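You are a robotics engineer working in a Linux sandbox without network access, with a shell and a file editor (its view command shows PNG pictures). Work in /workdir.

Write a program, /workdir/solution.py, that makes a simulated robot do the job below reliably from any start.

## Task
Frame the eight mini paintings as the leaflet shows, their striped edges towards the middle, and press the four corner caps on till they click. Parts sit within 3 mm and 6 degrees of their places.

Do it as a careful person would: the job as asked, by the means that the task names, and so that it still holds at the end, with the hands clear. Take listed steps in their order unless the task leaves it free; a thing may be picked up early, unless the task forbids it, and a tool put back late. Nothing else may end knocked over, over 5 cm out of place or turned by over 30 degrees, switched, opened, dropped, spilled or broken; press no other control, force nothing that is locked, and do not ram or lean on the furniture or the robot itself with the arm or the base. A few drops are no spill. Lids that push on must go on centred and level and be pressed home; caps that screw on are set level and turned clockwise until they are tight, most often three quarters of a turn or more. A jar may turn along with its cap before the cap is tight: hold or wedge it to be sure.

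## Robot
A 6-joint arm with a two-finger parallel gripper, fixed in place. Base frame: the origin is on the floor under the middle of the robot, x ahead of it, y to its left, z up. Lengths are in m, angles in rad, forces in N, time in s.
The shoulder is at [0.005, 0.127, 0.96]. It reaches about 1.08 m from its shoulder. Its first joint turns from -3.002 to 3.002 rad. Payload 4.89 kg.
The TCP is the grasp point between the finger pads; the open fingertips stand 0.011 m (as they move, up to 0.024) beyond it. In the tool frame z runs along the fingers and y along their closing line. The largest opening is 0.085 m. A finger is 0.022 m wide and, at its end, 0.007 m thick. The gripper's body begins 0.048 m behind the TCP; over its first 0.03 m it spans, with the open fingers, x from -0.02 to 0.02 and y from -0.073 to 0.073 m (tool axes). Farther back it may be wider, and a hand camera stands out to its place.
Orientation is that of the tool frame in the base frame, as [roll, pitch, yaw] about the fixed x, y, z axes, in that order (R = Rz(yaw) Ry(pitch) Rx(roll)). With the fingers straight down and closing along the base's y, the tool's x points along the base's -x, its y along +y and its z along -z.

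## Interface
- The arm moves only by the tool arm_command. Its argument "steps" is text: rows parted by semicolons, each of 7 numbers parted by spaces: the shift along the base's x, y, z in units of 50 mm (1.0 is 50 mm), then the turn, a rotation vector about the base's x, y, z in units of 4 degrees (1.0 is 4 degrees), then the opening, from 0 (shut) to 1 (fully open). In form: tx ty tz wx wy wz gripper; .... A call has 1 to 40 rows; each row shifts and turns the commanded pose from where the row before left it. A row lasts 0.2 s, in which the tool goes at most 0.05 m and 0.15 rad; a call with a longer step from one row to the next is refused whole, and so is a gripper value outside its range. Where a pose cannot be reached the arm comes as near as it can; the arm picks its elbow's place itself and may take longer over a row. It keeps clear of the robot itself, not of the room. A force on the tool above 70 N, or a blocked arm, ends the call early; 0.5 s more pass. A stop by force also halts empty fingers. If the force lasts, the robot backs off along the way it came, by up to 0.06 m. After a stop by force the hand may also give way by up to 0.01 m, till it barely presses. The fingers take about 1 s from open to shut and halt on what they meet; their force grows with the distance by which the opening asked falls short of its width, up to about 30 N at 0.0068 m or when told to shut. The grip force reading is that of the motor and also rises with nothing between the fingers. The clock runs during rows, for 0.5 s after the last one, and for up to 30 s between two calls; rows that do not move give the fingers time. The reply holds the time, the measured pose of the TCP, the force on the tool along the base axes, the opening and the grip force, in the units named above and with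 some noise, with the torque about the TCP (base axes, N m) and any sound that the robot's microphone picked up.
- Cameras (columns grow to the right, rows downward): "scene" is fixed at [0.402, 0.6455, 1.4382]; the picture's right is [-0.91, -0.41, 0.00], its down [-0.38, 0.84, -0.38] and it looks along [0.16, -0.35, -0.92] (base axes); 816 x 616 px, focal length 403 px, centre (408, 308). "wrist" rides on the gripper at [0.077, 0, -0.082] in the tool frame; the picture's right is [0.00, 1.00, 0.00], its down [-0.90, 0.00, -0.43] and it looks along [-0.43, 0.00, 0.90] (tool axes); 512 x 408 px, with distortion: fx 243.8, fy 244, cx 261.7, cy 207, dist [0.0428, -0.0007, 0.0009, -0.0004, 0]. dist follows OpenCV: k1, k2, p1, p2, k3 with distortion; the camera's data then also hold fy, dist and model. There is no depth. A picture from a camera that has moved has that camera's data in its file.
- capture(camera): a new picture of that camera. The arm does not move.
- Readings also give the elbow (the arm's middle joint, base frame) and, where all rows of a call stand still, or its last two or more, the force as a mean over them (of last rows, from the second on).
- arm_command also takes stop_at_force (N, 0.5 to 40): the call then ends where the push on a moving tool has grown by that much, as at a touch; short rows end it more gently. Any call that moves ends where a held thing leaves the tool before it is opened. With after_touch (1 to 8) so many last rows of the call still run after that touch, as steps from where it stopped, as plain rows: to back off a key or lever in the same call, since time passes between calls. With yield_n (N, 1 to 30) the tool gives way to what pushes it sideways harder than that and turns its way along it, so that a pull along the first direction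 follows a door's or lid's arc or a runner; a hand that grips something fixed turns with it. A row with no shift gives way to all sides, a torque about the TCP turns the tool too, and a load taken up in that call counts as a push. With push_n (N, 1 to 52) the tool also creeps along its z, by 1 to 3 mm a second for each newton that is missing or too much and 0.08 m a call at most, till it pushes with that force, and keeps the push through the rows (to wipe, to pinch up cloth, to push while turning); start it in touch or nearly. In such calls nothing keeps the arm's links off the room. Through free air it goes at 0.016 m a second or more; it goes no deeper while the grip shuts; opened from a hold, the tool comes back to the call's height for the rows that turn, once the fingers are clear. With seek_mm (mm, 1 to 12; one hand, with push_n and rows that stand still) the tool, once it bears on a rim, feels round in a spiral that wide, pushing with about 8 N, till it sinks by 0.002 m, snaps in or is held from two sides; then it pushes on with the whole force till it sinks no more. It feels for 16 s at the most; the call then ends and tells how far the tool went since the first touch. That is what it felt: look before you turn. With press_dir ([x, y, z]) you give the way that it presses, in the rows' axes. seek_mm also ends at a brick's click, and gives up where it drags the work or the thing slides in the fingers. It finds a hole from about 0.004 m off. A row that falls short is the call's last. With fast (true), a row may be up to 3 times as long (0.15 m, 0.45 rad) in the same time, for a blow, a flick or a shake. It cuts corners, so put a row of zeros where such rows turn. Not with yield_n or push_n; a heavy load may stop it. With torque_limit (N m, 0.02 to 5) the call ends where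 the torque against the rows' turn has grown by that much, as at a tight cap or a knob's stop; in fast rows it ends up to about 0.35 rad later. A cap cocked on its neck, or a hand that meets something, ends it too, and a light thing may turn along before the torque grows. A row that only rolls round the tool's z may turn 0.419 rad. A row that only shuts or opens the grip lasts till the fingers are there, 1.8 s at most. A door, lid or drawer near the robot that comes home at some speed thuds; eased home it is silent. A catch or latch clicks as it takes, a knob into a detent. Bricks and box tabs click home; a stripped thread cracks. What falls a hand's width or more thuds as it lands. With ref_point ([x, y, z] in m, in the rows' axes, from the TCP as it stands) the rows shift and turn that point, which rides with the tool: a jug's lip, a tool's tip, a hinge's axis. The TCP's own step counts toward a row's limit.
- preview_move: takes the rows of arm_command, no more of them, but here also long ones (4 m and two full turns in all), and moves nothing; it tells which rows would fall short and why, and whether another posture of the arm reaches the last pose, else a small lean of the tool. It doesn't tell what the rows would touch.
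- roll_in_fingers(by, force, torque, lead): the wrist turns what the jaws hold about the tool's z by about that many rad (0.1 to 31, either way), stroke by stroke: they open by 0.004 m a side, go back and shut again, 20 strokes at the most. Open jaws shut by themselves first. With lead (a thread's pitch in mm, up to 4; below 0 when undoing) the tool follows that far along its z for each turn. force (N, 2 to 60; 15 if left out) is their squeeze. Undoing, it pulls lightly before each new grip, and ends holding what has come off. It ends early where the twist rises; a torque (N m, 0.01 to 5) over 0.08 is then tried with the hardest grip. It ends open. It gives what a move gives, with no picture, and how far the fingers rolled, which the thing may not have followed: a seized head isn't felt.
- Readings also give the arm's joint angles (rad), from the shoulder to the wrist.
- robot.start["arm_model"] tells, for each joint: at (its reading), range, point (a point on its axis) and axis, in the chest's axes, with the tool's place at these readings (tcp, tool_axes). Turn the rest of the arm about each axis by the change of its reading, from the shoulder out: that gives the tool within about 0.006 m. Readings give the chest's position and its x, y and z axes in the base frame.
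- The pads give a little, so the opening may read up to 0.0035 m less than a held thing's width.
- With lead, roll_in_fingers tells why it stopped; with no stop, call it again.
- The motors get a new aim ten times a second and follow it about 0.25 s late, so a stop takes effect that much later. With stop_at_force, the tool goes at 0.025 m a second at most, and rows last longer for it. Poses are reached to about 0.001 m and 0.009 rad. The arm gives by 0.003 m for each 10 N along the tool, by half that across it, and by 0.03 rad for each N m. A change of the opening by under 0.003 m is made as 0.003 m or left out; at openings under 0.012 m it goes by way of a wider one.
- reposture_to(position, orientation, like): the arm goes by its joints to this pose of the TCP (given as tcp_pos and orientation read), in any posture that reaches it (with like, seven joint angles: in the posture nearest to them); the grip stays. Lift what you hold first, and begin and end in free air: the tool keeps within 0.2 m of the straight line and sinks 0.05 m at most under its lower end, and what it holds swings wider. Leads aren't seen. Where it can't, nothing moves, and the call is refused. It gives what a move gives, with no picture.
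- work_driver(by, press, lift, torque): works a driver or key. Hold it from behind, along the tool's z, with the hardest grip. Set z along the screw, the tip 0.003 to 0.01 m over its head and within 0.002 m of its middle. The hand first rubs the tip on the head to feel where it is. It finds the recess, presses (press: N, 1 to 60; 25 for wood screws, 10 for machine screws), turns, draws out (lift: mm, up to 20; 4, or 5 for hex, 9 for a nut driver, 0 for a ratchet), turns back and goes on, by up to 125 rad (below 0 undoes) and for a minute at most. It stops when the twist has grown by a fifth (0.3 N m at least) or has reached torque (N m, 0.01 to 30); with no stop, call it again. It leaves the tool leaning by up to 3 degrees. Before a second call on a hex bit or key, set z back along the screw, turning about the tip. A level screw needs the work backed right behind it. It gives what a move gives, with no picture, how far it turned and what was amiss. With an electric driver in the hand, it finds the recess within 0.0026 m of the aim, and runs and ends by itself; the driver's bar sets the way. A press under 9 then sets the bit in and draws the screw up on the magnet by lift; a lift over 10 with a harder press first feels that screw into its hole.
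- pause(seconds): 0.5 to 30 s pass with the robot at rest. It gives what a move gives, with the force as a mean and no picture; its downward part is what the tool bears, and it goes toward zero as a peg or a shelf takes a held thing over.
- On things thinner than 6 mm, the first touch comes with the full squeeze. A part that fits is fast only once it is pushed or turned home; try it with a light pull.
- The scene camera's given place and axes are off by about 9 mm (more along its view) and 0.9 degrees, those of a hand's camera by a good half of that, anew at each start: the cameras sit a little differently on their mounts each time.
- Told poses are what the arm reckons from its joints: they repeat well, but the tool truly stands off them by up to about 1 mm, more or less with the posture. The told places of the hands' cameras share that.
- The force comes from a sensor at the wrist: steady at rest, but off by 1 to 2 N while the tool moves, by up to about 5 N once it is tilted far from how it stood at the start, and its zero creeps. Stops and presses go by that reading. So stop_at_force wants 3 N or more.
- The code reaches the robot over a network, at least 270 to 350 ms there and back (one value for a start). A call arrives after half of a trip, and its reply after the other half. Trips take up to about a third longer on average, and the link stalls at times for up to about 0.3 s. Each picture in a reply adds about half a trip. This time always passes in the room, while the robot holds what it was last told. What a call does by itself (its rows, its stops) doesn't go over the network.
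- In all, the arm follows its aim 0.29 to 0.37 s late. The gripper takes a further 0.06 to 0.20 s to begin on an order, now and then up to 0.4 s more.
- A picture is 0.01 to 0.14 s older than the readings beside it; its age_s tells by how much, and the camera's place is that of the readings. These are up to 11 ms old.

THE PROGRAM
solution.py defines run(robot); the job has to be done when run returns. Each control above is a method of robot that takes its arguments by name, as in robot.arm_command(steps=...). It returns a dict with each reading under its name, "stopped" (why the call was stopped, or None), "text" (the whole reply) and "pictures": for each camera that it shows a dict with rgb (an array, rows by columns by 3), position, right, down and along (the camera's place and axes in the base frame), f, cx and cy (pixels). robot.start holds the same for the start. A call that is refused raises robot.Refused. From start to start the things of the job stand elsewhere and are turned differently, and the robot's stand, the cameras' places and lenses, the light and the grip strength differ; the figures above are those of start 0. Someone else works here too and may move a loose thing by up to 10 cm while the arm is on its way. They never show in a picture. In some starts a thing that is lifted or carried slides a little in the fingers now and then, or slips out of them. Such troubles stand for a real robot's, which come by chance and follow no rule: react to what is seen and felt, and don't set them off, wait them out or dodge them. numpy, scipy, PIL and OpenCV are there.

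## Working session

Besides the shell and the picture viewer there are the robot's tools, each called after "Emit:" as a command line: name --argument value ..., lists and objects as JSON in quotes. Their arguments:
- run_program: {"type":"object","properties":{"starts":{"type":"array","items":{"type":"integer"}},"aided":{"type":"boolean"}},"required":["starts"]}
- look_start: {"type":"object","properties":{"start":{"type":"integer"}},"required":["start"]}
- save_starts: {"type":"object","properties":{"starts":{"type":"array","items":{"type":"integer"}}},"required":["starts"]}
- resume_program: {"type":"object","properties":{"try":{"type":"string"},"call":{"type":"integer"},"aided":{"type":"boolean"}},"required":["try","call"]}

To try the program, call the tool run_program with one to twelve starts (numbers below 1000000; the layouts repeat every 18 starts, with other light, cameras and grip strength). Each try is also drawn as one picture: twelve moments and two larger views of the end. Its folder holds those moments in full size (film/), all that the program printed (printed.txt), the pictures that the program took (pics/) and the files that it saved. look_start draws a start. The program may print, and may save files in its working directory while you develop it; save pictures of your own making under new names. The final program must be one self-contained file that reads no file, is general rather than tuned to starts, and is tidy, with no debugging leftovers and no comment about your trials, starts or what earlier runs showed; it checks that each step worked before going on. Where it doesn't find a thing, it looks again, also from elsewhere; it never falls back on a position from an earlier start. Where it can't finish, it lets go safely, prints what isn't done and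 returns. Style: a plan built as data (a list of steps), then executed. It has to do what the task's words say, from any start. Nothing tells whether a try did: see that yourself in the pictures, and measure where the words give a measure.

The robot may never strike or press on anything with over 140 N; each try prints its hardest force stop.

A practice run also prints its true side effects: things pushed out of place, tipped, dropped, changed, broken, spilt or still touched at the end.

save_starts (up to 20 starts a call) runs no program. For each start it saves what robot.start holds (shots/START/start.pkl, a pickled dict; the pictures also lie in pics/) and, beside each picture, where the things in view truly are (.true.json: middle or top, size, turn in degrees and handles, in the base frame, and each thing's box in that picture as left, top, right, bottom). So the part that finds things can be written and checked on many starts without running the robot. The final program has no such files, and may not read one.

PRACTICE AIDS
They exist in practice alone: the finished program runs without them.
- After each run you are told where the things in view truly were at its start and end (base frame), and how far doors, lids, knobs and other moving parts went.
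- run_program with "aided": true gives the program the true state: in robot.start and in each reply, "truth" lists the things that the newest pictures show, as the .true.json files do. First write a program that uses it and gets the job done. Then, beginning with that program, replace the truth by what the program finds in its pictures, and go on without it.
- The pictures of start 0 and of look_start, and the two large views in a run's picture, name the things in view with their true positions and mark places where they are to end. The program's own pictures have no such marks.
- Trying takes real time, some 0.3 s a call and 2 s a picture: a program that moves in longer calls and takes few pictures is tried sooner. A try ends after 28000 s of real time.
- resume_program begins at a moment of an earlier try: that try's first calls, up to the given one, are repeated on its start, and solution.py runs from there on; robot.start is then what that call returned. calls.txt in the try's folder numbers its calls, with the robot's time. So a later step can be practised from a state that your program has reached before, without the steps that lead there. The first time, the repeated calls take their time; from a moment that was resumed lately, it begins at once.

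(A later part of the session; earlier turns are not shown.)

```bash
cd /workdir; cat src/50_arm.py src/55_ground.py src/60_grasps.py
```

```text
# ---------------------------------------------------------------- moving the arm

class Arm:
    """Commands the robot and keeps its latest readings."""

    def __init__(self, robot):
        self.robot, self.eye, self.clicks = robot, Eye(), 0
        self.held, self.in_hand = None, np.eye(4)
        self.note(robot.start)
        self.opening = min(self.width, WIDEST)
        self.eye.mount = inv(self.tool) @ self.look().told

    @property
    def held_at(self):
        return self.tool @ self.in_hand

    def load(self):
        return self.held.placed(self.held_at) if self.held else []

    def note(self, reply):
        self.stopped, self.width = reply["stopped"], reply["gripper_width"]
        self.tool = pose(Rotation.from_euler("xyz", reply["orientation"]).as_matrix(), reply["tcp_pos"])
        self.clicks += any(sound in str(reply.get("heard")) for sound in ("snap", "click"))
        if self.held and (self.width < 0.01 or "left the tool" in str(self.stopped)):
            self.held = None
            raise Trouble("it slipped out of the fingers", self.held_at)

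    def run(self, poses, rests=0, **options):
        """Goes through the poses, one row each; tells whether the move was stopped on the way."""
        poses = list(poses) or [self.tool]
        poses += poses[-1:] * rests
        for first in range(0, len(poses), 40):
            chain, rows = [self.tool] + poses[first:first + 40], []
            for a, b in zip(chain, chain[1:]):
                spin = Rotation.from_matrix(b[:3, :3] @ a[:3, :3].T).as_rotvec()
                row = *(b[:3, 3] - a[:3, 3]) / 0.05, *np.degrees(spin) / 4, self.opening / WIDEST
                rows.append(" ".join(f"{value:.5f}" for value in row))
            try:
                self.note(self.robot.arm_command(steps=";".join(rows), **options))
            except self.robot.Refused as refusal:
                raise Trouble(f"the robot refused a move: {refusal}") from refusal
            if self.stopped:
                return True
        return False

    def move(self, *goals, stride=0.04, **options):
        """Goes to each goal in turn on a straight line."""
        poses = []
        for start, goal in zip((self.tool,) + goals, goals):
            way = goal[:3, 3] - start[:3, 3]
            spin = as_step(inv(start) @ goal) * [0, 0, 0, 1, 1, 1]
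            count = int(max(norm(way) / stride, norm(spin) / 0.14)) + 1
            poses += [shift(*way * k / count) @ start @ nudge(spin * k / count) for k in range(1, count + 1)]
        return self.run(poses, **options)

    def sink(self, height, stride, force):
        """Goes straight down to a height of the TCP, or till it meets this force."""
        return self.move(shift(z=height - self.tool[2, 3]) @ self.tool, stride=stride, stop_at_force=force)

    def settle(self, goal):
        """Lines the held part up exactly. The arm ignores tiny steps, so each try comes by a detour."""
        probes = apply(self.in_hand, self.held.probes())
        self.move(goal, stride=0.01, rests=1)
        for allowed in np.linspace(0.5, 1.0, 6) * MM:
            if norm((apply(self.tool, probes) - apply(goal, probes))[:, :2], axis=1).max() < allowed:
                return
            aside = shift(*goal[:3, 3] + (0.002, 0.002, 0.004)) @ turn("z", 0.8) @ pose(goal[:3, :3])
            self.move(aside, goal, rests=1)

    def grip(self, opening):
        self.opening = float(np.clip(opening, 0, WIDEST))
        self.run([], rests=2)

    def look(self):
        return View(self.robot.capture(camera="wrist")["pictures"]["wrist"], self.eye, self.width)

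    def viewpoints(self, target, gaze, yaw):
        """Tool poses within reach for a gaze at a target, the nearest and most upright first."""
        outward = heading(target - FIRST_AXIS)
        sight = unit(np.array([-np.tan(np.radians(gaze.ahead)), np.tan(np.radians(gaze.aside)), 1]))
        for further, lean in product((0, 0.015, 0.03, 0.06, 0.1, 0.16), (0, 6, -6, 12, -12, 18, 24, 30, 36, 42, 50)):
            axes = turn("z", outward) @ turn("y", -lean) @ turn("x", gaze.bank) @ turn("z", yaw + gaze.yaw - outward)
            tool = shift(*target) @ axes @ DOWN @ shift(*-self.eye.mount[:3, 3] - (gaze.distance + further) * sight)
            if reachable(tool):
                yield tool


# ---------------------------------------------------------------- what is in the way

class Leaflet:
    """The tent-shaped leaflet behind the work, from points on its face."""

    def __init__(self, points, table):
        *rise, base = np.linalg.lstsq(np.c_[points[:, :2], np.ones(len(points))], points[:, 2], rcond=None)[0]
        self.slope, self.table = norm(rise), table
        self.frame = inv(turn("z", heading(rise)) @ shift((table - base) / self.slope))
        local = apply(self.frame, points)
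        self.ridge = np.percentile(local[:, 0], 99) + 0.01
        self.sides = np.percentile(local[:, 1], (1, 99)) + (-0.015, 0.015)

    def height(self, points, margin):
        x, y, _ = np.moveaxis(apply(self.frame, points), -1, 0)
        between_sides = (y > self.sides[0] - margin) & (y < self.sides[1] + margin)
        return (self.table + (self.ridge + margin - abs(x - self.ridge)) * self.slope) * between_sides


def spot_leaflet(left, right, board):
    """The largest sloping face in two pictures taken side by side, or None."""
    greys = [view.rgb.mean(2).astype(np.uint8) for view in (left, right)]
    corners = cv2.goodFeaturesToTrack(greys[0], 500, 0.01, 5, mask=left.open_area(10))
    if corners is None:
        return None
    origins = left.camera[:3, 3], right.camera[:3, 3]
    rays = left.rays(corners[:, 0])
    guesses = right.project(origins[0] + 0.35 * rays).astype(np.float32)
    matches = cv2.calcOpticalFlowPyrLK(*greys, corners[:, 0], guesses, winSize=(13, 13), maxLevel=2,
                                       flags=cv2.OPTFLOW_USE_INITIAL_FLOW)[0]
    points, gaps = map(np.array, zip(*(crossing(origins, pair) for pair in zip(rays, right.rays(matches)))))
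    offsets = points - board[:3, 3]
    points = points[(gaps < 0.7 * MM) & (offsets[:, 2] > 0.04) & (norm(offsets[:, :2], axis=1) < 0.56)]
    if len(points) < 25:
        return None
    a, b, c = points[np.random.default_rng(0).integers(len(points), size=(3, 400))]
    normals = unit(np.cross(b - a, c - a))
    faces = (abs(((points - a[:, None]) * normals[:, None]).sum(2)) < 0.005) & (abs(abs(normals[:, 2:]) - 0.5) < 0.3)
    face = points[faces[faces.sum(1).argmax()]]
    return Leaflet(face, board[2, 3] - MAT_THICKNESS) if len(face) >= 25 else None


def disc(cells):
    return cv2.getStructuringElement(cv2.MORPH_ELLIPSE, (cells, cells))


@dataclass
class Surroundings:
    """What the hand keeps away from: the leaflet, the room beyond the work, poses where it met something."""
    middle: np.ndarray = field(default_factory=lambda: np.array([0.6, 0.25, MAT_HEIGHT]))
    leaflet: Leaflet = None
    bumps: list = field(default_factory=list)

    def height(self, points, margin):
        return self.leaflet.height(points, margin) if self.leaflet else 0.0

    def admit(self, body):
        offsets = body - self.middle
        return not ((self.height(body, 0.012) > body[:, 2]) | (offsets[:, 0] > 0.6) | (abs(offsets[:, 1]) > 0.68)).any()

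    def bumps_near(self, tool):
        return sum(norm((tool - bump)[:3, 3]) < 0.007 and abs(tool[:3, 1] @ bump[:3, 1]) > 0.93 for bump in self.bumps)


class Ground:
    """Heights of the table, the mat, the loose things and the board, but for some solids."""

    def __init__(self, area, board, around, without=()):
        self.area, self.around, self.mat = area, around, board.at[2, 3]
        wood = area.shows("wood", without=without, instead=1.0) > 0.5
        loose = (area.raised(0.008).shows(*PART_COLOURS, without=without) > 0.5).astype(np.uint8)
        loose = cv2.morphologyEx(cv2.morphologyEx(loose, cv2.MORPH_CLOSE, disc(3)), cv2.MORPH_OPEN, disc(5))
        bare_table = self.area.shows("wood") < 0.3
        heights = np.where(loose, self.mat + 0.019, self.mat - MAT_THICKNESS * bare_table).astype(np.float32)
        for solid in sorted(board.solids(), key=lambda s: s[:, 2].max()):
            corners = cv2.convexHull(np.round(self.area.cells(solid) * 16).astype(np.int32))
            heights = np.maximum(heights, cv2.fillConvexPoly(0 * heights, corners, solid[:, 2].max(), shift=4))
        self.near = cv2.GaussianBlur(heights, (0, 0), 1.0)
        self.wide = cv2.dilate(heights, disc(21))
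        wood = cv2.morphologyEx(wood.astype(np.uint8), cv2.MORPH_CLOSE, disc(11))
        self.room = cv2.distanceTransform(wood * (heights < self.mat + 0.005), cv2.DIST_L2, 5) * self.area.cell

    def hindrance(self, tool, opening, above=0.06):
        """A cost for the fingers meeting things at this pose; infinite where the arm cannot be."""
        if not (reachable(tool) and reachable(shift(z=above) @ tool)):
            return np.inf
        body, fingers = body_probes(tool), apply(tool, finger_probes(opening))
        gap = (body[:, 2] - np.maximum(self.area.read(self.wide, body), self.mat)).min()
        if gap < 0.002 or not self.around.admit(body):
            return np.inf
        heights = np.maximum(self.area.read(self.near, fingers), self.around.height(fingers, 0.003))
        overlap = np.maximum(heights - fingers[:, 2], 0) / MM
        return (1.5 * overlap.max() + 3 * overlap.mean() + max(0.03 - gap, 0) / MM / 2
                + 20 * self.around.bumps_near(tool) + abs(roll_of(tool)) / 90)

    def free_places(self, kind, axes, start, count=5):
        """Places on the bare mat for a part turned like this, each with a cost for lack of room and a long way."""
        footprint = apply(axes, kind.probes())
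        places = self.area.points[::5, ::5][self.room[::5, ::5] > 0.015] - UP * footprint[:, 2].min()
        found = []
        if len(places):
            room = self.area.read(self.room, places[:, None] + footprint).min(1)
            far = np.maximum(abs(norm((places - FIRST_AXIS)[:, :2], axis=1) - 0.62) - 0.1, 0)
            costs = 400 * np.maximum(0.045 - room, 0) + 100 * far + 30 * norm(places - start, axis=1)
            costs[room < 0.006] = np.inf
            while len(found) < count and np.isfinite(costs.min()):
                found.append((shift(*places[costs.argmin()]) @ axes, costs.min()))
                costs[norm(places - places[costs.argmin()], axis=1) < 0.06] = np.inf
        return found


# ---------------------------------------------------------------- choosing grasps

LEANS, SKEWS = (0, 10, -10, 20, -20, 30, -30, -38, -45, -52), (0, 12, -12, 24, -24)
SHALLOW_BITE = 0.0065
LOWEST_TIPS = 0.026     # deeper in the gaps between the paintings the fingers have no room to open
SLACKS = 0.016, 0.004   # how much wider than a part the fingers open to take it
RELEASE = 0.005         # and to let it go
STAND_OFF = 0.045


@dataclass
class Grasp:
    tool: np.ndarray        # the tool's pose when it grips
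    frame: np.ndarray       # at the part's middle: y along the closing line, z through its upper face
    part: np.ndarray        # the part's pose in that frame
    width: float
    opening: float
    cost: float
    square: bool            # whether the part is held truly enough to be fitted straight away


@dataclass
class Move:
    grasp: Grasp
    goal: np.ndarray        # the part's pose when it is let go
    cost: float
    final: bool = False


def grip_frames(kind, at):
    """Each way to close the fingers across a part: the grasp's frame, the width, the height, the part's pose."""
    upper = np.argmax(abs(at[2, :3]))
    for twist in range(0, 90, 15) if kind is CAP and upper == 2 else (0,):
        part = at @ turn("z", twist)
        z = part[:3, upper] * np.sign(part[2, upper])
        for axis, sign in product(range(3), (1, -1)):
            if axis != upper and kind.size[axis] + SLACKS[0] < WIDEST:
                y = sign * part[:3, axis]
                yield pose(np.column_stack([np.cross(y, z), y, z]), at[:3, 3]), kind.size[axis], kind.size[upper], part


def list_grasps(kind, at, ground, bites):
    """The grasps that the arm can make, the cheapest first."""
    grasps, offsets = [], {**kind.offsets, **kind.spare_offsets}
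    for (frame, width, height, part), lean, skew in product(grip_frames(kind, at), LEANS, SKEWS):
        hand = turn("x", skew) @ turn("y", -lean) @ DOWN @ shift(z=-tip_depth(width))
        deepest = height - 0.0022 + apply(hand, finger_probes(width + SLACKS[0] * bool(skew)))[:, 2].min()
        for offset, bite in product(offsets, {min(max(bite, 0.35 * height), deepest) for bite in bites}):
            tool = frame @ shift(offset, 0, height / 2 - bite) @ hand
            cost = offsets[offset] + abs(lean) / 4 + abs(skew) + max(kind.bite - bite, 0) / MM
            if kind is CAP:
                x, _, z = apply(inv(tool), at[:3, 3])
                cost += 5 * max(0.004 - min(tip_depth(width) - z, 0.011 - abs(x)), 0) / MM
            hindrance, opening = ground.hindrance(tool, width + SLACKS[0]), width + SLACKS[0]
            if 3 < hindrance < np.inf:
                narrow = width + SLACKS[1]
                hindrance, opening = min((hindrance, opening), (ground.hindrance(tool, narrow) + 1, narrow))
            if np.isfinite(hindrance):
                grasps.append(Grasp(tool, frame @ turn("x", skew), inv(frame) @ part, width, opening, cost + hindrance,
                                    square=not skew and abs(lean) <= 20 and offset in kind.offsets))
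    return sorted(grasps, key=lambda grasp: grasp.cost)


def cheapest(grasps, moves_for):
    best = None
    for grasp in grasps[:40]:
        if best and best.cost < grasp.cost + 3:
            break
        for move in moves_for(grasp):
            if move.cost < (best.cost if best else np.inf):
                best = move
    return best


def tool_for(grasp, goal):
    return goal @ inv(grasp.frame @ grasp.part) @ grasp.tool


def release_pose(tool, width, mat):
    """The tool's pose for a part in its seat, raised till the fingers have room to open."""
    return shift(z=max(mat + LOWEST_TIPS - apply(tool, UP * tip_depth(width))[2], 0)) @ tool


def fitting_move(kind, grasps, seat, ground):
    """The best way to take an upright part straight to its seat."""
    def moves_for(grasp):
        for twist in kind.turns:
            goal = seat @ turn("z", twist)
            tool = release_pose(tool_for(grasp, goal), grasp.width, ground.mat)
            yield Move(grasp, goal, grasp.cost + ground.hindrance(tool, grasp.width + RELEASE), final=True)

    return cheapest([g for g in grasps if g.square and g.part[2, 2] > 0.9], moves_for)


def parking_move(kind, grasps, ground, tip=np.eye(4)):
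    """The best way to set a part down on the bare mat, tipped as given, where it is easy to take again."""
    places = {}

    def moves_for(grasp):
        for yaw in range(0, 360, 20):
            axes = turn("z", yaw) @ tip @ grasp.part
            extent = tuple(abs(grasp.part[:3, :3]).round() @ kind.size), yaw
            if extent not in places:
                places[extent] = ground.free_places(kind, axes, grasp.frame[:3, 3])
            for place, cost in places[extent]:
                goal = pose(axes[:3, :3], place[:3, 3])
                taken_again = level(place[:3, 3], yaw) @ inv(grasp.frame) @ grasp.tool
                top_away = unit((place[:3, 3] - FIRST_AXIS) * [1, 1, 0]) @ goal[:3, 2]
                cost += min(ground.hindrance(taken_again, grasp.opening), 25) + 4 * (1 + top_away)
                yield Move(grasp, goal, grasp.cost + cost + ground.hindrance(tool_for(grasp, goal), grasp.width + RELEASE))

    return cheapest(grasps, moves_for)


def tipping_moves(kind, grasps, ground):
    """Ways to set a part down so that it falls onto a face that brings its top further up."""
    axis, angle = kind.tipping
    for sign in (1, -1):
        def useful(grasp):
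            hand = turn(axis, sign * angle) @ inv(grasp.frame) @ grasp.tool
            return (turn(axis, sign * 90) @ grasp.part)[2, 2] > grasp.part[2, 2] + 0.5 and -0.53 < hand[2, 0] < 0.8

        yield parking_move(kind, list(filter(useful, grasps)), ground, turn(axis, sign * angle))


def choose_move(kind, at, seat, near, whole, parked):
    """Fits the part if it can; else tips it towards upright or brings it out into the open."""
    grasps = list_grasps(kind, at, near, (kind.bite, SHALLOW_BITE))
    if np.argmax(abs(at[2, :3])) == 2 and at[2, 2] > 0:
        moves = [fitting_move(kind, grasps, seat, whole)]
    elif isinstance(kind, Rail):
        moves = tipping_moves(kind, list_grasps(kind, at, near, (SHALLOW_BITE,)), whole)
    else:
        moves = tipping_moves(kind, grasps, whole)
    best = min(filter(None, moves), key=lambda move: move.cost, default=None)
    if not best or not parked and best.cost > grasps[0].cost + 14:
        best = parking_move(kind, grasps, whole) or best
    if not best:
        raise Trouble(f"the arm has no way to take the {kind.name}")
    return best
```

```bash
cd /workdir; cat src/70_job.py src/80_plan.py
```

```text
# ---------------------------------------------------------------- looking and getting about

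CRUISE = 0.062          # the hand and its load travel at least this far above the mat
BOARD_GAZES = (Gaze(0.20, 15), Gaze(0.20, 15, bank=28), Gaze(0.17, yaw=90), Gaze(0.16, 10, yaw=155),
               Gaze(0.20, 15, bank=-28), Gaze(0.17, yaw=-90), Gaze(0.16, 10, yaw=-20))
SEARCH_GAZES = Gaze(0.20, 4), Gaze(0.27, 12), Gaze(0.33, 8, 15), Gaze(0.33, 16, -15)


class Workplace:
    """The arm together with what it knows of the table."""

    def __init__(self, robot):
        self.robot, self.arm = robot, Arm(robot)
        self.board, self.around = None, Surroundings()
        self.overview, self.taken, self.surveys = [], [], 0

    def work_area(self, views, height=0.0):
        return Map(views, self.around.middle + (0.08, 0, height), (0.32, 0.64))

    def ground(self, views, without):
        return Ground(self.work_area(views), self.board, self.around, without)

    def lift_needed(self, tool):
        """How far a tool pose has to rise to be clear of everything; a part is carried no higher than need be."""
        arm, mat = self.arm, self.around.middle[2]
        body = body_probes(tool)
        ends = apply(tool, np.vstack([finger_probes(arm.width), apply(arm.in_hand, arm.held.probes()) if arm.held
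                                      else finger_probes(arm.opening)]))
        clearance = np.maximum(self.board.skyline(ends) + 0.018, arm.held.carry) if arm.held else CRUISE
        return max(0.0, *((np.maximum(mat + height, self.around.height(points, 0.02)) - points[:, 2]).max()
                          for points, height in ((body, CRUISE), (ends, clearance))))

    def travel(self, goal):
        """Goes up and across to the goal, or to the lowest clear pose above it."""
        start, stride = self.arm.tool, 0.024 if self.arm.held is CAP else 0.036
        count = int(norm((goal - start)[:3, 3]) / stride + abs(roll_of(goal) - roll_of(start)) / 15) + 1
        way = [between(start, goal, k / count) for k in range(count + 1)]
        lifts = np.array([self.lift_needed(tool) for tool in way])
        lifts[1:-1] = np.max([lifts[:-2], lifts[1:-1], lifts[2:]], 0)
        way = [between(tool, shift(z=lift) @ tool, 1) for tool, lift in zip(way, lifts)]
        if self.arm.move(*way[:1] * (2 if lifts[0] else 0), *way[1:], rests=1):
            raise Trouble(f"the arm was stopped on its way: {self.arm.stopped}")

    def look_at(self, target, gazes, yaw=0.0):
        """A picture for each of the gazes that the arm can take."""
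        if not self.arm.held:
            self.arm.opening = WIDEST
        views = []
        for gaze in gazes:
            for tool in self.arm.viewpoints(target, gaze, yaw):
                if self.around.admit(body_probes(tool)) and not self.lift_needed(tool):
                    self.travel(tool)
                    views.append(self.arm.look())
                    break
        return views

    def rough_boards(self):
        """Rough poses of the board: from the fixed camera, then from the hand high over the table."""
        yield spot_board(View(self.robot.capture(camera="scene")["pictures"]["scene"], Eye()), MAT_HEIGHT)
        for x, y in product((0.5, 0.7), (0.25, 0.5, 0.0, -0.25)):
            self.travel(shift(x, y, 1.08) @ DOWN)
            yield spot_board(self.arm.look(), MAT_HEIGHT)

    def find_board(self):
        """Finds the board and calibrates the wrist camera on it; the work lies round where it is first seen."""
        first = None
        for rough in self.rough_boards():
            if rough is None:
                continue
            if first is None or norm(rough[:3, 3] - first) > 0.15:
                first = self.around.middle = rough[:3, 3].copy()
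            self.travel(shift(*rough[:2, 3], 1.05) @ DOWN)
            closer = spot_board(self.arm.look(), MAT_HEIGHT)
            if closer is None:
                continue
            board = Board(closer)
            views = self.look_at(closer[:3, 3] + BOARD_TOP * UP, BOARD_GAZES)
            if len(views) > 4 and board.calibrate(views):
                board.balance_colours(views)
                self.board, self.around.middle[2] = board, board.at[2, 3]
                return
        raise Missing("the backing board was not found")

    def find_leaflet(self):
        for aside in (0.0, 0.12, -0.12):
            views = []
            for y in (aside - 0.025, aside + 0.025):
                self.travel(shift(*self.board.at[:3, 3] + (0.02, y, 0.27)) @ turn("y", -55) @ DOWN)
                views.append(self.arm.look())
            self.around.leaflet = spot_leaflet(*views, self.board.at)
            if self.around.leaflet:
                return

    def follow_board(self, views):
        """Updates the board's pose; looks for the board anew where the pictures do not bear it out."""
        board, load = self.board, self.arm.load
        fits = [board.fitted(views, board.at, load())] if views else [Fit(board.at, 0)]
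        for gaze in SEARCH_GAZES:
            if best_fit(fits).share > 0.8:
                break
            for view in self.look_at(board.at[:3, 3], [gaze]):
                rough = spot_board(view, board.at[2, 3])
                guesses = [board.at] + ([] if rough is None else one_pad_off(rough))
                fits += [board.fitted([view], guess, load(), reaches)
                         for guess in guesses for reaches in ((3, 2, 2), (8, 5, 3, 2, 2))]
        if best_fit(fits).share < 0.6:
            raise Trouble("the backing board is no longer to be seen")
        board.at = best_fit(fits).at

    def survey(self):
        """Takes pictures of the whole work area, each time from other places."""
        rows = ((-0.04, 0.16), (0.0, 0.2), (-0.08, 0.12))[self.surveys % 3]
        columns = np.linspace(-1, 1, 5) * (0.42, 0.46, 0.34)[self.surveys % 3]
        places = [(rows[1], y, 0) for y in columns] + [(rows[0], y, 0) for y in columns[::-1]]
        self.overview = [view for place in places
                         for view in self.look_at(self.around.middle + place, [Gaze(0.33, 14)])]
        self.taken, self.surveys = [], self.surveys + 1
        self.follow_board(self.overview)

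    def on_table(self, at):
        return self.around.height(at[:3, 3], 0) < self.board.at[2, 3] + 0.02

    def spots(self, kind, views, make_map, without, near):
        """Likely places of a part: on the mat, then on top of other things, then from each picture by itself."""
        for group, height in [(views, h) for h in (0.01, 0.028, 0.044)] + [([view], 0.01) for view in views]:
            found = filter(self.on_table, kind.spot(make_map(group, height), without))
            yield from sorted(found, key=lambda spot: norm((spot - near)[:2, 3]))

    def examine(self, kind, rough):
        """Takes close-ups of a place and gives the pose of the part there or nearby, and the pictures."""
        for _ in range(3):
            middle = np.array([*rough[:2, 3], self.board.at[2, 3]])
            views = self.look_at(middle + 0.01 * UP, kind.gazes, kind.facing(rough))
            if len(views) < 2:
                break
            if self.board.lies_under(middle, 0.01):
                self.follow_board(views)
            half, elsewhere, tries = [kind.size[0] / 2 + 0.13] * 2, [], 0
            for spot in self.spots(kind, views, lambda group, height: Map(group, middle + height * UP, half),
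                                   self.board.lookalikes(kind), rough):
                if norm((spot[:3, 3] - middle)[:2]) > 0.03:
                    elsewhere.append(spot)
                elif tries < 3:
                    found, tries = kind.measure(views, kind.levelled(views, spot)), tries + 1
                    if found.share > 0.6 and not self.board.holds(kind, found.at):
                        return found.at, views
            if not elsewhere:
                break
            rough = elsewhere[0]
        return None

    def locate(self, kind, last_seen, goal):
        """Finds a loose part: where it was last seen, then by the overview, then by new overviews."""
        found = last_seen is not None and self.examine(kind, last_seen)
        for fresh in (False, True, True, True):
            if found:
                break
            if fresh:
                self.survey()
            tried = []
            for spot in self.spots(kind, self.overview, self.work_area, self.board.lookalikes(kind) + self.taken, goal):
                if all(norm(spot[:2, 3] - place) > 0.025 for place in tried):
                    found = self.examine(kind, spot)
                    tried.append(spot[:2, 3])
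                if found or len(tried) == (6 if fresh else 2):
                    break
        if not found:
            raise Missing(f"no loose {kind.name} was found")
        return found


# ---------------------------------------------------------------- handling the parts

ATTEMPTS = 14
FEELING = [(radius * MM, bearing) for radius in (1.8, 3.2) for bearing in (0, 60, -60, -120, 180, 120)]
PRESS_FORCES = 18, 28, 38, 48, 52


class Framer(Workplace):
    """Picks parts up, puts them in their seats and checks the result."""

    def __init__(self, robot):
        super().__init__(robot)
        self.clicked = set()

    def pick(self, kind, at, grasp):
        arm, tool = self.arm, grasp.tool
        arm.opening = grasp.opening
        self.travel(tool @ shift(z=-STAND_OFF))
        arm.move(tool @ shift(z=-STAND_OFF), rests=1)
        seen = kind.fitted([arm.look()], at, [0.0003] * 3 + [0.003] * 3, (4, 2))
        if seen.share < 0.4 or norm((seen.at - at)[:3, 3]) > 0.004:
            raise Trouble("it is no longer where it was")
        if arm.move(tool, stride=0.004, stop_at_force=6) and norm((arm.tool - tool)[:3, 3]) > 0.003:
            self.around.bumps.append(tool)
            raise Trouble("the fingers met something above it")
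        arm.grip(0)
        self.taken += kind.placed(at)
        if abs(arm.width - grasp.width) > 0.003:
            self.around.bumps.append(tool)
            arm.grip(grasp.opening)
            raise Trouble("the fingers did not close squarely on it")
        arm.held, arm.in_hand = kind, inv(tool) @ grasp.frame @ grasp.part
        arm.in_hand[(0, 2), 3] = (inv(arm.tool) @ at)[(0, 2), 3]

    def check_load(self, view):
        """Measures how the part lies in the fingers; it can only slide and swing between the pads."""
        arm = self.arm
        closing = abs(arm.in_hand[1, :3]) > 0.7
        spread = [*np.where(closing, 0.0002, 0.002), *np.where(closing, 0.02, 0.002)]
        slides = product((-0.005, 0, 0.005), (0, 0.004), (-10, 0, 10))
        if arm.held is CAP:
            spread, slides = [0, 0, 0.002, 0, 0, 0], [(0, 0.004, 0), (0, 0.008, 0)]
        seen = arm.held.fitted([view], arm.held_at, spread, (5, 3, 2, 2))
        if seen.share < 0.7:
            guesses = [arm.tool @ shift(x, 0, z) @ turn("y", swing) @ arm.in_hand for x, z, swing in slides]
            seen = best_fit([arm.held.fitted([view], guess, spread, (7, 4, 3, 2)) for guess in guesses], seen, 0.08)
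        if seen.share > 0.4:
            arm.in_hand = inv(arm.tool) @ seen.at

    def let_go(self):
        """Opens the fingers a little and draws them back."""
        arm = self.arm
        arm.held, arm.opening = None, min(arm.width + RELEASE, WIDEST)
        arm.move(shift(z=abs(arm.tool[2, 1]) * RELEASE / 2) @ arm.tool, rests=4)
        arm.move(arm.tool @ shift(z=-0.015), stride=0.005)
        self.travel(arm.tool @ shift(z=-0.01))

    def set_down(self, goal):
        arm = self.arm
        tool = goal @ inv(arm.in_hand)
        self.travel(tool)
        if not arm.move(shift(z=0.008) @ tool, stride=0.005, stop_at_force=6):
            arm.sink(tool[2, 3] - 0.0005, stride=0.001, force=4)
        self.let_go()

    def off_seat(self, seat):
        """How far the held part's corners are beside and above their places, and its pose when seated."""
        kind, at = seat.kind, self.arm.held_at
        goal = min((self.board.at @ seat.at @ turn("z", twist) for twist in kind.turns), key=lambda g: norm(g - at))
        misses = apply(at - goal, np.zeros((1, 3)) if kind is CAP else kind.probes())
        return norm(misses[:, :2], axis=1).max(), misses[:, 2].max(), goal

    def line_up(self, seat, twisted):
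        """Brings the held part exactly over its pose on the board."""
        arm, board = self.arm, self.board

        def aim():
            return board.at @ twisted @ inv(arm.in_hand)

        for place in board.approach(seat, arm.held_at[:3, 3]):
            self.travel(tool_at(place + (aim() - board.at @ twisted)[:3, 3], aim()[:3, 2], roll_of(aim())))
        view = arm.look()
        self.check_load(view)
        self.follow_board([view])
        if norm((arm.tool - aim())[:2, 3]) > 0.008:
            self.travel(aim())
            self.check_load(arm.look())
        arm.settle(shift(z=seat.kind.entry + 0.006) @ aim())

    def feed_in(self, seat):
        """Lowers the held part and tells whether it went in.

        Where it catches, the hand pushes lightly and gives way; where that does not help, it feels round.
        """
        arm = self.arm
        tool = self.off_seat(seat)[2] @ inv(arm.in_hand)
        outward = heading((self.board.at @ seat.at - self.board.at)[:3, 3])
        asides = [turn("z", outward + bearing)[:2, 0] * radius for radius, bearing in FEELING]
        if arm.sink(release_pose(tool, arm.width, self.board.at[2, 3])[2, 3], stride=0.0016, force=4.5):
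            self.check_load(arm.look())
        before = np.inf
        while self.off_seat(seat)[1] > seat.kind.guided:
            if arm.tool[2, 3] > before - 0.6 * MM:
                if not asides:
                    return False
                arm.move(shift(*asides.pop(0), (arm.tool - tool)[2, 3]) @ tool, stride=0.0006, push_n=4)
            before = arm.tool[2, 3]
            arm.run([], rests=3, push_n=6, yield_n=1)
        return True

    def insert(self, seat, goal):
        """Puts the held part in. One that is part way down its pegs is never pulled up, as it would jam."""
        arm, twisted, clicks = self.arm, inv(self.board.at) @ goal, self.arm.clicks

        def engaged():
            beside, above, _ = self.off_seat(seat)
            return beside < 0.005 and above < seat.kind.entry - 0.004

        for _ in range(3):
            if not engaged():
                self.line_up(seat, twisted)
            if self.feed_in(seat) or engaged():
                if arm.clicks > clicks:
                    self.clicked.add(seat)
                return self.let_go()
            arm.move(shift(z=0.01) @ arm.tool, stride=0.003)
        raise Trouble("it does not go into its seat")

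    def looks_seated(self, seat, views):
        kind, at = seat.kind, self.board.at @ seat.at
        seen = kind.fitted(views, at, LOOSE, (4, 3, 2, 2))
        miss = as_step(inv(at) @ seen.at)
        worst = max(norm(miss[:3]), norm(miss[4:]) * (kind.size[0] / 2 - 0.01))
        return seen.share > 0.5 and worst < 0.0025 and kind.right_way(views, seen.at)

    def sits(self, seat):
        """Takes close-ups of a seat and notes whether its part lies in it."""
        kind, at = seat.kind, self.board.at @ seat.at
        if seat not in self.board.filled:
            self.board.filled.append(seat)
        for gazes in (kind.gazes[::2], kind.gazes[1:]):
            views = self.look_at((self.board.at @ seat.at)[:3, 3], gazes, kind.facing(at))
            self.follow_board(views)
            if views and self.looks_seated(seat, views):
                return True
        self.board.filled.remove(seat)
        return False

    def fit_part(self, seat, last_seen=None):
        """Brings a loose part into a seat, if need be by way of the mat."""
        kind, parked = seat.kind, False
        for _ in range(ATTEMPTS):
            try:
                if last_seen is not None and norm((self.board.at @ seat.at - last_seen)[:2, 3]) < 0.01 and self.sits(seat):
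                    return
                last_seen, views = self.locate(kind, last_seen, self.board.at @ seat.at)
                if norm((self.board.at @ seat.at - last_seen)[:3, 3]) < 0.0025 and self.looks_seated(seat, views):
                    return self.board.filled.append(seat)
                itself = kind.placed(last_seen)
                move = choose_move(kind, last_seen, self.board.at @ seat.at, self.ground(views, itself),
                                   self.ground(self.overview, self.taken + itself), parked)
                self.pick(kind, last_seen, move.grasp)
                if move.final:
                    self.insert(seat, move.goal)
                    last_seen = self.board.at @ seat.at
                else:
                    self.set_down(move.goal)
                    last_seen = move.goal
                parked = not move.final
            except Trouble as trouble:
                print(f"Trying the {seat.name} again: {trouble}.")
                last_seen = self.empty_hand(last_seen) if trouble.lost_at is None else trouble.lost_at
        raise Trouble(f"the {seat.name} could not be fitted")

    def empty_hand(self, taken_from):
        """Puts a held part back, or else down where it is, and tells where it went."""
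        for place in (taken_from, None):
            try:
                if self.arm.held:
                    here = self.arm.held_at
                    taken_from = shift(z=self.board.at[2, 3] - here[2, 3]) @ here if place is None else place
                    self.set_down(taken_from)
            except Trouble as trouble:
                taken_from = taken_from if trouble.lost_at is None else trouble.lost_at
        return taken_from

    def press_cap(self, seat):
        """Presses on a cap with the shut fingertips, harder and harder till it clicks."""
        arm = self.arm
        for _ in range(3):
            if seat in self.clicked:
                return
            top = (self.board.at @ seat.at)[:3, 3] + UP * (CAP.size[2] / 2 + tip_depth(0))
            arm.opening = 0.0
            self.travel(tool_at(top + 0.012 * UP, -UP, 0))
            arm.grip(0)
            clicks = arm.clicks
            if arm.sink(top[2] - 0.003, stride=0.002, force=4) and arm.tool[2, 3] < top[2] + 0.005:
                for force in PRESS_FORCES:
                    if arm.clicks == clicks:
                        arm.run([], rests=5, push_n=force)
            arm.move(shift(z=0.03) @ arm.tool, stride=0.006)
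            if arm.clicks > clicks:
                self.clicked.add(seat)
            else:
                self.fit_part(seat, self.board.at @ seat.at)
        if seat not in self.clicked:
            raise Trouble(f"the {seat.name} does not click")

    def check_parts(self, seats):
        """Looks over parts that were fitted earlier and puts back any that has left its seat."""
        views = self.look_at(self.board.at[:3, 3], (Gaze(0.24, 8, -14), Gaze(0.24, 14, 14)))
        self.follow_board(views)
        for seat in seats:
            if not (views and self.looks_seated(seat, views)):
                self.fit_part(seat, self.board.at @ seat.at)

    def stand_clear(self):
        self.empty_hand(None)
        with suppress(Trouble):
            self.travel(tool_at(self.arm.tool[:3, 3] * [0.9, 0.9, 0] + 1.02 * UP, -UP, 0))
            self.arm.grip(WIDEST)


# ---------------------------------------------------------------- the plan

ROWS, SIDES = {"far": PEG_X, "near": -PEG_X}, {"left": PEG_Y, "right": -PEG_Y}
PAINTING_SEATS = [Seat(f"{colour} painting", Painting(colour), level((x, y, BOARD_TOP + 0.008), 0 if x > 0 else 180))
                  for colour, (x, y, _) in zip(PAINTS, PAD_PLACES)]
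RAIL_SEATS = [Seat(f"{row} rail", LONG_RAIL, level((x, 0, BOARD_TOP + 0.01), 90)) for row, x in ROWS.items()] + \
             [Seat(f"{side} rail", SHORT_RAIL, level((0, y, BOARD_TOP + 0.01), 0)) for side, y in SIDES.items()]
CAP_SEATS = [Seat(f"{row} {side} cap", CAP, level((x, y, RAIL_TOP + 0.0075), 0))
             for row, x in ROWS.items() for side, y in SIDES.items()]


def build_plan():
    """The job as a list of steps: what is to be done, the method that does it and its arguments."""
    plan = [("find the backing board", Framer.find_board, ()),
            ("find the leaflet", Framer.find_leaflet, ())]
    for parts, seats in (("paintings", PAINTING_SEATS), ("rails", RAIL_SEATS), ("caps", CAP_SEATS)):
        plan.append((f"look for the {parts}", Framer.survey, ()))
        for seat in seats:
            plan.append((f"fit the {seat.name}", Framer.fit_part, (seat,)))
            if seat.kind is CAP:
                plan.append((f"press the {seat.name} till it clicks", Framer.press_cap, (seat,)))
    return plan + [("check that the paintings still sit", Framer.check_parts, (PAINTING_SEATS,))]


def run(robot):
    framer, plan = Framer(robot), build_plan()
    for done, (_, action, arguments) in enumerate(plan):
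        try:
            action(framer, *arguments)
        except (Trouble, Missing) as reason:
            print(f"Stopped: {reason}. Not done: {'; '.join(words for words, _, _ in plan[done:])}.")
            break
    else:
        print("The paintings are framed and all four caps have clicked.")
    framer.stand_clear()
```

```bash
cd /workdir; cat dev/trace.py dev/inject.py dev/replay.py dev/lib.py dev/rec.py dev/ed.py dev/lg.sh dev/sum.sh tmp/v.py
```

```text
# ---- development tracing
import pickle, builtins, traceback, time as _time
np.set_printoptions(precision=2,suppress=True,linewidth=220)
_log=open('log.txt','w'); _state={'n':0,'t':0,'k':0}
def print(*a,**k): builtins.print('[%d %.0fs]'%(_state['n'],_state['t']),*a,file=_log,flush=True)
def _p(at): return '(%.4f %.4f %.4f yaw %.1f tilt %.1f)'%(*at[:3,3],heading(at[:3,0]),angle_between(at[:3,2],UP))
def _d(a,b):
    m=as_step(inv(a)@b); return '%s mm %s deg'%(m[:3]*1000,np.degrees(m[3:]))
def _overlay(v,solids,at,size=300):
    px=np.clip(v.project(np.vstack([apply(at,s) for s in solids])),0,[512,408]); c=(px.max(0)+px.min(0))/2; h=(px.max(0)-px.min(0)).max()/2*1.15+25
    k=size/2/h; A=np.array([[k,0,size/2-k*c[0]],[0,k,size/2-k*c[1]]])
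    im=cv2.warpAffine(np.clip(v.rgb[...,::-1],0,255).astype(np.uint8),A,(size,size),flags=cv2.INTER_CUBIC)
    for p in v.project(apply(at,outline(v,at,solids,max(1.5,4/k)).points)):
        cv2.circle(im,tuple(np.round((A@[*p,1])*16).astype(int)),8,(0,255,0),-1,cv2.LINE_AA,4)
    return im
def _save(name,views,solids,at):
    ims=[_overlay(v,solids,at) for v in views]; cv2.putText(ims[0],'%d %s'%(_state['n'],name),(2,12),0,.45,(255,255,0),1)
    cv2.imwrite('dbg_%04d_%s.jpg'%(_state['n'],name),np.hstack(ims))
def _slim(o):
    o=dict(o); P={}
    for c,d in (o.get('pictures') or {}).items():
        P[c]={a:b for a,b in d.items() if a!='rgb'}; P[c]['file']='im_%04d_%s.png'%(_state['n'],c)
        cv2.imwrite(P[c]['file'],np.asarray(d['rgb'])[...,::-1],[cv2.IMWRITE_PNG_COMPRESSION,1])
    o['pictures']=P; return o
class _Rec:
    def __init__(s,r):
        s.r=r; s.start=r.start; s.Refused=r.Refused; s.f=open('rec.pkl','wb'); pickle.dump(('start',{},_slim(r.start)),s.f)
    def __getattr__(s,name):
        def call(**k):
            o=getattr(s.r,name)(**k); _state['n']+=1; _state['t']=o.get('time',_state['t']); _state['truth']=o.get('truth',[])
            pickle.dump((name,k,_slim(o)),s.f); s.f.flush()
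            extra={a:b for a,b in o.items() if a not in('time','tcp_pos','orientation','contact_force','torque','gripper_width','grip_force','stopped','text','pictures','joint angles','elbow','chest position','chest axes','truth','mean force') and not a.startswith('joints allow')}
            if name!='capture' and (o['stopped'] or o.get('heard') or k.get('stop_at_force',0)>6 or 'push_n' in k or norm(o['contact_force'])>6):
                print('   ',{a:b for a,b in k.items() if a!='steps'},o['tcp_pos'],'F',o['contact_force'],'T',o['torque'],'w',o['gripper_width'],str(o['stopped'])[:42],o.get('heard',''),o.get('mean force',''))
            return o
        return call
def _wrap(cls,name,after=None,before=None):
    f=getattr(cls,name) if cls else globals()[name]
    def g(*a,**k):
        b=before(*a,**k) if before else None
        r=f(*a,**k)
        if after: after(r,b,*a,**k)
        return r
    setattr(cls,name,g) if cls else globals().__setitem__(name,g)
for _c in (Painting,Rail,Cap):
    _wrap(_c,'measure',lambda r,b,s,v,ro:(print('  measure',s.name,_p(r.at),'share %.2f'%r.share,_truth(s,r.at)),_save('measure',v,s.solids,r.at)))
_wrap(Kind,'fitted',lambda r,b,s,v,g,*a,**k:_state.update(last=(r,s,v,g)))
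_wrap(Board,'fitted',lambda r,b,s,v,g,*a,**k:(print('  board',_d(s.at,r.at),'share %.2f'%r.share,len(v))))
_wrap(Board,'calibrate',lambda r,b,s,v:print('calibrate',r,_p(s.at),_d(np.eye(4),v[0].eye.fix),v[0].eye.zoom))
_wrap(None,'spot_leaflet',lambda r,b,*a:print('leaflet',r and (_p(inv(r.frame)),r.slope,r.ridge,r.sides)))
_wrap(Workplace,'survey',None,lambda s:print('survey'))
_wrap(Workplace,'examine',None,lambda s,k,r,*a:print(' examine',k.name,_p(r)))
def _mv(r,b,*a):
    g=r.grasp; h=inv(g.frame)@g.tool
    print('  move final',r.final,'cost %.1f/%.1f'%(g.cost,r.cost),'lean %.0f'%np.degrees(np.arcsin(-h[2,0])),'tcp',h[:3,3]*1000,'slack %.0f'%((g.opening-g.width)*1000),'roll %.0f/%.0f'%(roll_of(g.tool),roll_of(tool_for(g,r.goal))),'tooltilt %.0f/%.0f'%(angle_between(g.tool[:3,2],-UP),angle_between(tool_for(g,r.goal)[:3,2],-UP)),'goal',_p(r.goal),'cpu %.1f'%(_time.process_time()-b))
_wrap(None,'choose_move',_mv,lambda *a:_time.process_time())
def _truth(kind,at):
    key={'Painting':'mini painting','Cap':'corner cap'}.get(type(kind).__name__) or kind.name.replace(' ',' frame ')
    c=[t for t in _state.get('truth',[]) if t['name']==key]
    if not c: return ''
    t=min(c,key=lambda t:norm(t['centre']-at[:3,3])); e=t['centre']-at[:3,3]
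    return '' if norm(e)>0.03 else 'TRUE-est %s yaw %.1f tilt %s'%(e*1000,wrap(t['yaw']-heading(at[:3,0]),90),t['tilt'])
def _pk(r,b,*a):
    f,s,v,g=_state['last']; print('  picked; precheck %.1f mm'%(norm((g-f.at)[:3,3])*1000),'share %.2f'%f.share,'w %.4f'%a[0].arm.width)
_wrap(Framer,'pick',_pk)
def _cl(r,b,s,v):
    s=s.arm; m=as_step(s.in_hand@inv(b)); print('  in hand',(s.in_hand-b)[:3,3]*1000,np.degrees(m[3:]),'share %.2f prior %.2f'%(s.held.fitted([v],s.held_at,[0]*6,()).share,s.held.fitted([v],s.tool@b,[0]*6,()).share),'toolx',s.tool[:2,0],_truth(s.held,s.tool@b)); _save('hand',[v],s.held.solids,s.held_at)
_wrap(Framer,'check_load',_cl,lambda s,v:s.arm.in_hand.copy())
def _ls(r,b,s,seat,v):
    f=_state['last'][0]; (r or f.share>.4 or len(v)==2) and print('  sits',seat.name,r,_d(s.board.at@seat.at,f.at),'share %.2f'%f.share,seat.kind.right_way(v,f.at))
    if not r and len(v)==2: _save('notsit',v,seat.kind.solids,f.at)
_wrap(Framer,'looks_seated',_ls)
_wrap(Framer,'feed_in',lambda r,b,s,seat:print('  fed',r,'calls',_state['n']-b,np.array(s.off_seat(seat)[:2])*1000),lambda *a:_state['n'])
_wrap(Framer,'fit_part',None,lambda s,st,*a:print('=====',st.name))
_wrap(Framer,'let_go',None,lambda s,*a:s.arm.held and print('  let go at',(inv(s.board.at)@s.arm.held_at)[:3,3]*1000))
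_wrap(Arm,'settle',lambda r,b,s,g:print('  settled after',_state['n']-b,_d(g,s.tool)),lambda *a:_state['n'])
def _dump(s,*a):
    pickle.dump((_state['n'],vars(s.arm.eye),s.board.at,[x.name for x in s.board.filled],s.around.middle,s.around.leaflet and vars(s.around.leaflet)),_sf); _sf.flush()
_sf=open('states.pkl','wb')
for _n in ('examine','survey','sits','check_load'): _wrap(Workplace if hasattr(Workplace,_n) else Framer,_n,None,_dump)
_run=run
def run(robot):
    try: _run(_Rec(robot))
    except Exception: print(traceback.format_exc()); builtins.print('EXC',traceback.format_exc()[-300:])
    print('cpu',_time.process_time())

# ---- development: drops made on purpose
_inj={'at':None,'n':0,'rng':None}
DROP={'Painting':0.6,'Rail':0.7,'Cap':0.8}
def _arm_drop(r,b,s,kind,*a):
    if _inj['rng'] is None: _inj['rng']=np.random.default_rng(int(abs(s.arm.eye.fix[0,3])*1e5))
    g=_inj['rng']; _inj['at']=None
    if _inj['n']<1 and g.random()<DROP[type(kind).__name__]:
        _inj['at']=g.choice([g.uniform(0.0,0.03),g.uniform(0.0,0.12),g.uniform(0.05,0.25)])
_wrap(Framer,'pick',_arm_drop)
_wrap(Framer,'fit_part',None,lambda s,st,*a:_inj.update(n=0,seat=(s.board.at@st.at)[:2,3]))
_r0=Arm.run
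def _run_drop(s,poses,rests=0,**o):
    poses=list(poses)
    if s.held and _inj['at'] is not None and not o:
        chain=[s.tool]+poses
        for k,p in enumerate(poses):
            d0,d1=(norm((q@s.in_hand)[:2,3]-_inj['seat']) for q in (chain[k],p))
            if d1<_inj['at']:
                f=np.clip((d0-_inj['at'])/max(d0-d1,1e-6),0,1) if d0>_inj['at'] else 1
                _inj['at']=None; _inj['n']+=1
                _r0(s,poses[:k]+[between(chain[k],p,f)])
                print('  INJECT drop at',(s.held_at[:2,3]-_inj['seat'])*1000)
                s.opening=s.width+0.006; h=s.held; s.held=None; _r0(s,[],1); s.opening=0.0; _r0(s,[],3)
                raise Trouble('it slipped (injected)',s.held_at)
    return _r0(s,poses,rests,**o)
Arm.run=_run_drop
# exec after lib.py: rebuild eye/board from a try's records
exec(open('/workdir/dev/rec.py').read())
import re
class Try:
    def __init__(s,folder):
        s.folder=glob.glob('/workdir/runs/'+folder)[0]; s.R=records(s.folder); s.log=open(s.folder+'/log.txt').read().split('\n'); s.eye=Eye()
        s.states=_all(s.folder+'/states.pkl'); s.eye=Eye(**s.states[0][1]); s.at(0)
    def at(s,i):
        n,e,B,names,mid,leaf=([x for x in s.states if x[0]<=i] or s.states[:1])[-1]
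        s.board=Board(B); s.board.filled=[x for x in PAINTING_SEATS+RAIL_SEATS+CAP_SEATS if x.name in names]
        L=None
        if leaf: L=Leaflet.__new__(Leaflet); vars(L).update(leaf)
        s.around=Surroundings(mid,L); return s.board
    def last(s,i): return next(s.R[k][2] for k in range(i,-1,-1) if 'tcp_pos' in s.R[k][2])
    def tool(s,i): o=s.last(i); return pose(Rotation.from_euler('xyz',o['orientation']).as_matrix(),o['tcp_pos'])
    def view(s,i): v=View(s.R[i][2]['pictures']['wrist'],s.eye,s.last(i)['gripper_width']); v.d=s.R[i][2]['pictures']['wrist']; v.truth=s.R[i][2].get('truth'); v.i=i; return v
    def views(s,i,n=3): return [s.view(k) for k in [k for k in range(i,0,-1) if s.R[k][0]=='capture'][:n][::-1]]
    def lines(s,pat): return [(int(l[1:].split()[0]),l) for l in s.log if re.search(pat,l) and l[:1]=='[']
    def seat(s,i):
        name=[l for n,l in s.lines('=====') if n<i][-1].split('===== ')[1]; S=PAINTING_SEATS+RAIL_SEATS+CAP_SEATS
        k=[x.name for x in S].index(name); s.board.filled=S[:k]; return S[k]
def draw_edges(v,E,at,k=2):
    im=cv2.resize(bgr(v),None,fx=k,fy=k,interpolation=cv2.INTER_CUBIC)
    for e in E:
        for p,m in zip(e.found,e.misses(at)): cv2.circle(im,tuple(np.round(((p+.5)*k-.5)*16).astype(int)),24,(0,255,0) if abs(m)<.7 else (0,0,255) if m>0 else (255,0,0),-1,cv2.LINE_AA,4)
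    return im
import glob,pickle,sys,time,os
for _f in sorted(glob.glob('/workdir/src/*.py')): exec(compile(open(_f).read(),_f,'exec'))
np.set_printoptions(precision=2,suppress=True,linewidth=200)
def load(f,eye):
    d=pickle.load(open(f,'rb')); v=View(d,eye,d.get('w')); v.d=d; v.name=f
    if eye.mount is None: eye.mount=inv(pose(d['R'],d['p']))@v.told
    return v
def mont(ims,cols,out='/workdir/tmp/a.png'):
    h=max(i.shape[0] for i in ims); w=max(i.shape[1] for i in ims)
    ims=[cv2.copyMakeBorder(np.ascontiguousarray(i),0,h-i.shape[0],0,w-i.shape[1],0) for i in ims]
    while len(ims)%cols: ims.append(ims[0]*0)
    cv2.imwrite(out,np.vstack([np.hstack(ims[i:i+cols]) for i in range(0,len(ims),cols)]))
def bgr(v): return np.ascontiguousarray(v.d['rgb'][:,:,::-1])
NAMES='blue teal green yellow purple pink red orange'.split()
def dataset(s):
    fix,mount,zoom,B=pickle.load(open(f'/workdir/data/cal{s}.pk','rb'))
    e=Eye(fix,mount,zoom); Board(B).balance_colours([load(f'/workdir/data/{s}/k{i}.pkl',e) for i in range(5)])
    return e,B,pickle.load(open(f'/workdir/data/{s}/truth.pkl','rb'))
def col(v,X):
    uv=v.project(X); ok=sample(v.clear,uv,cv2.INTER_NEAREST)>0
    return sample(v.rgb,uv)[ok]
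def overlay(v,kind,at,size=240,text='',rgb=None):
    px=v.project(np.vstack(kind.placed(at))); c=(px.max(0)+px.min(0))/2; h=(px.max(0)-px.min(0)).max()/2*1.15+8
    k=size/2/h; A=np.array([[k,0,size/2-k*c[0]],[0,k,size/2-k*c[1]]])
    im=cv2.warpAffine(np.clip(v.rgb[...,::-1],0,255).astype(np.uint8),A,(size,size),flags=cv2.INTER_CUBIC)
    for p in v.project(apply(at,outline(v,at,kind.solids,max(1.5,4/k)).points)):
        cv2.circle(im,tuple(np.round((A@[*p,1])*16).astype(int)),8,(0,255,0),-1,cv2.LINE_AA,4)
    cv2.putText(im,text,(2,12),0,.42,(255,255,0),1); return im
import pickle
class Pic(dict):
    def __missing__(s,k):
        if k!='rgb': raise KeyError(k)
        return np.ascontiguousarray(cv2.imread(s['folder']+'/'+s['file'])[...,::-1])
def _all(name):
    f=open(name,'rb'); out=[]
    while True:
        try: out.append(pickle.load(f))
        except EOFError: return out
def records(folder):
    out=_all(folder+'/rec.pkl')
    for _,_,o in out: o['pictures']={c:Pic(d,folder=folder) for c,d in o['pictures'].items()}
    return out
def sub(f,a,b,n=1):
    s=open(f).read(); assert s.count(a)>=1,(f,a); open(f,'w').write(s.replace(a,b) if n==0 else s.replace(a,b,n))
def between(f,start,end,new):
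    s=open(f).read(); i=s.index(start); j=s.index(end,i) if end else len(s); open(f,'w').write(s[:i]+new+s[j:])
#!/bin/bash
awk -F'[][ ]' -v a=$2 -v b=$3 '$2>=a && $2<=b' runs/$1/log.txt | grep -vE "  board|settled" | cut -c1-${4:-200}
#!/bin/bash
for d in "$@"; do echo "## $d"; grep -E "Trying|Stopped:|framed|Error|Traceback|calibrate False|leaflet None" $d/log.txt | cut -c1-150; done
exec(open('/workdir/dev/lib.py').read()); exec(open('/workdir/dev/rec.py').read())
R=records(glob.glob('/workdir/runs/'+sys.argv[1])[0]); ims=[]
for a in sys.argv[2:]:
    lo,hi=(list(map(int,a.split('-')))*2)[:2]
    for i in range(lo,hi+1):
        if R[i][0]=='capture':
            im=np.ascontiguousarray(list(R[i][2]['pictures'].values())[0]['rgb'][...,::-1]); cv2.putText(im,str(i),(2,14),0,.5,(255,255,0),1); ims.append(im)
mont(ims,3)
```

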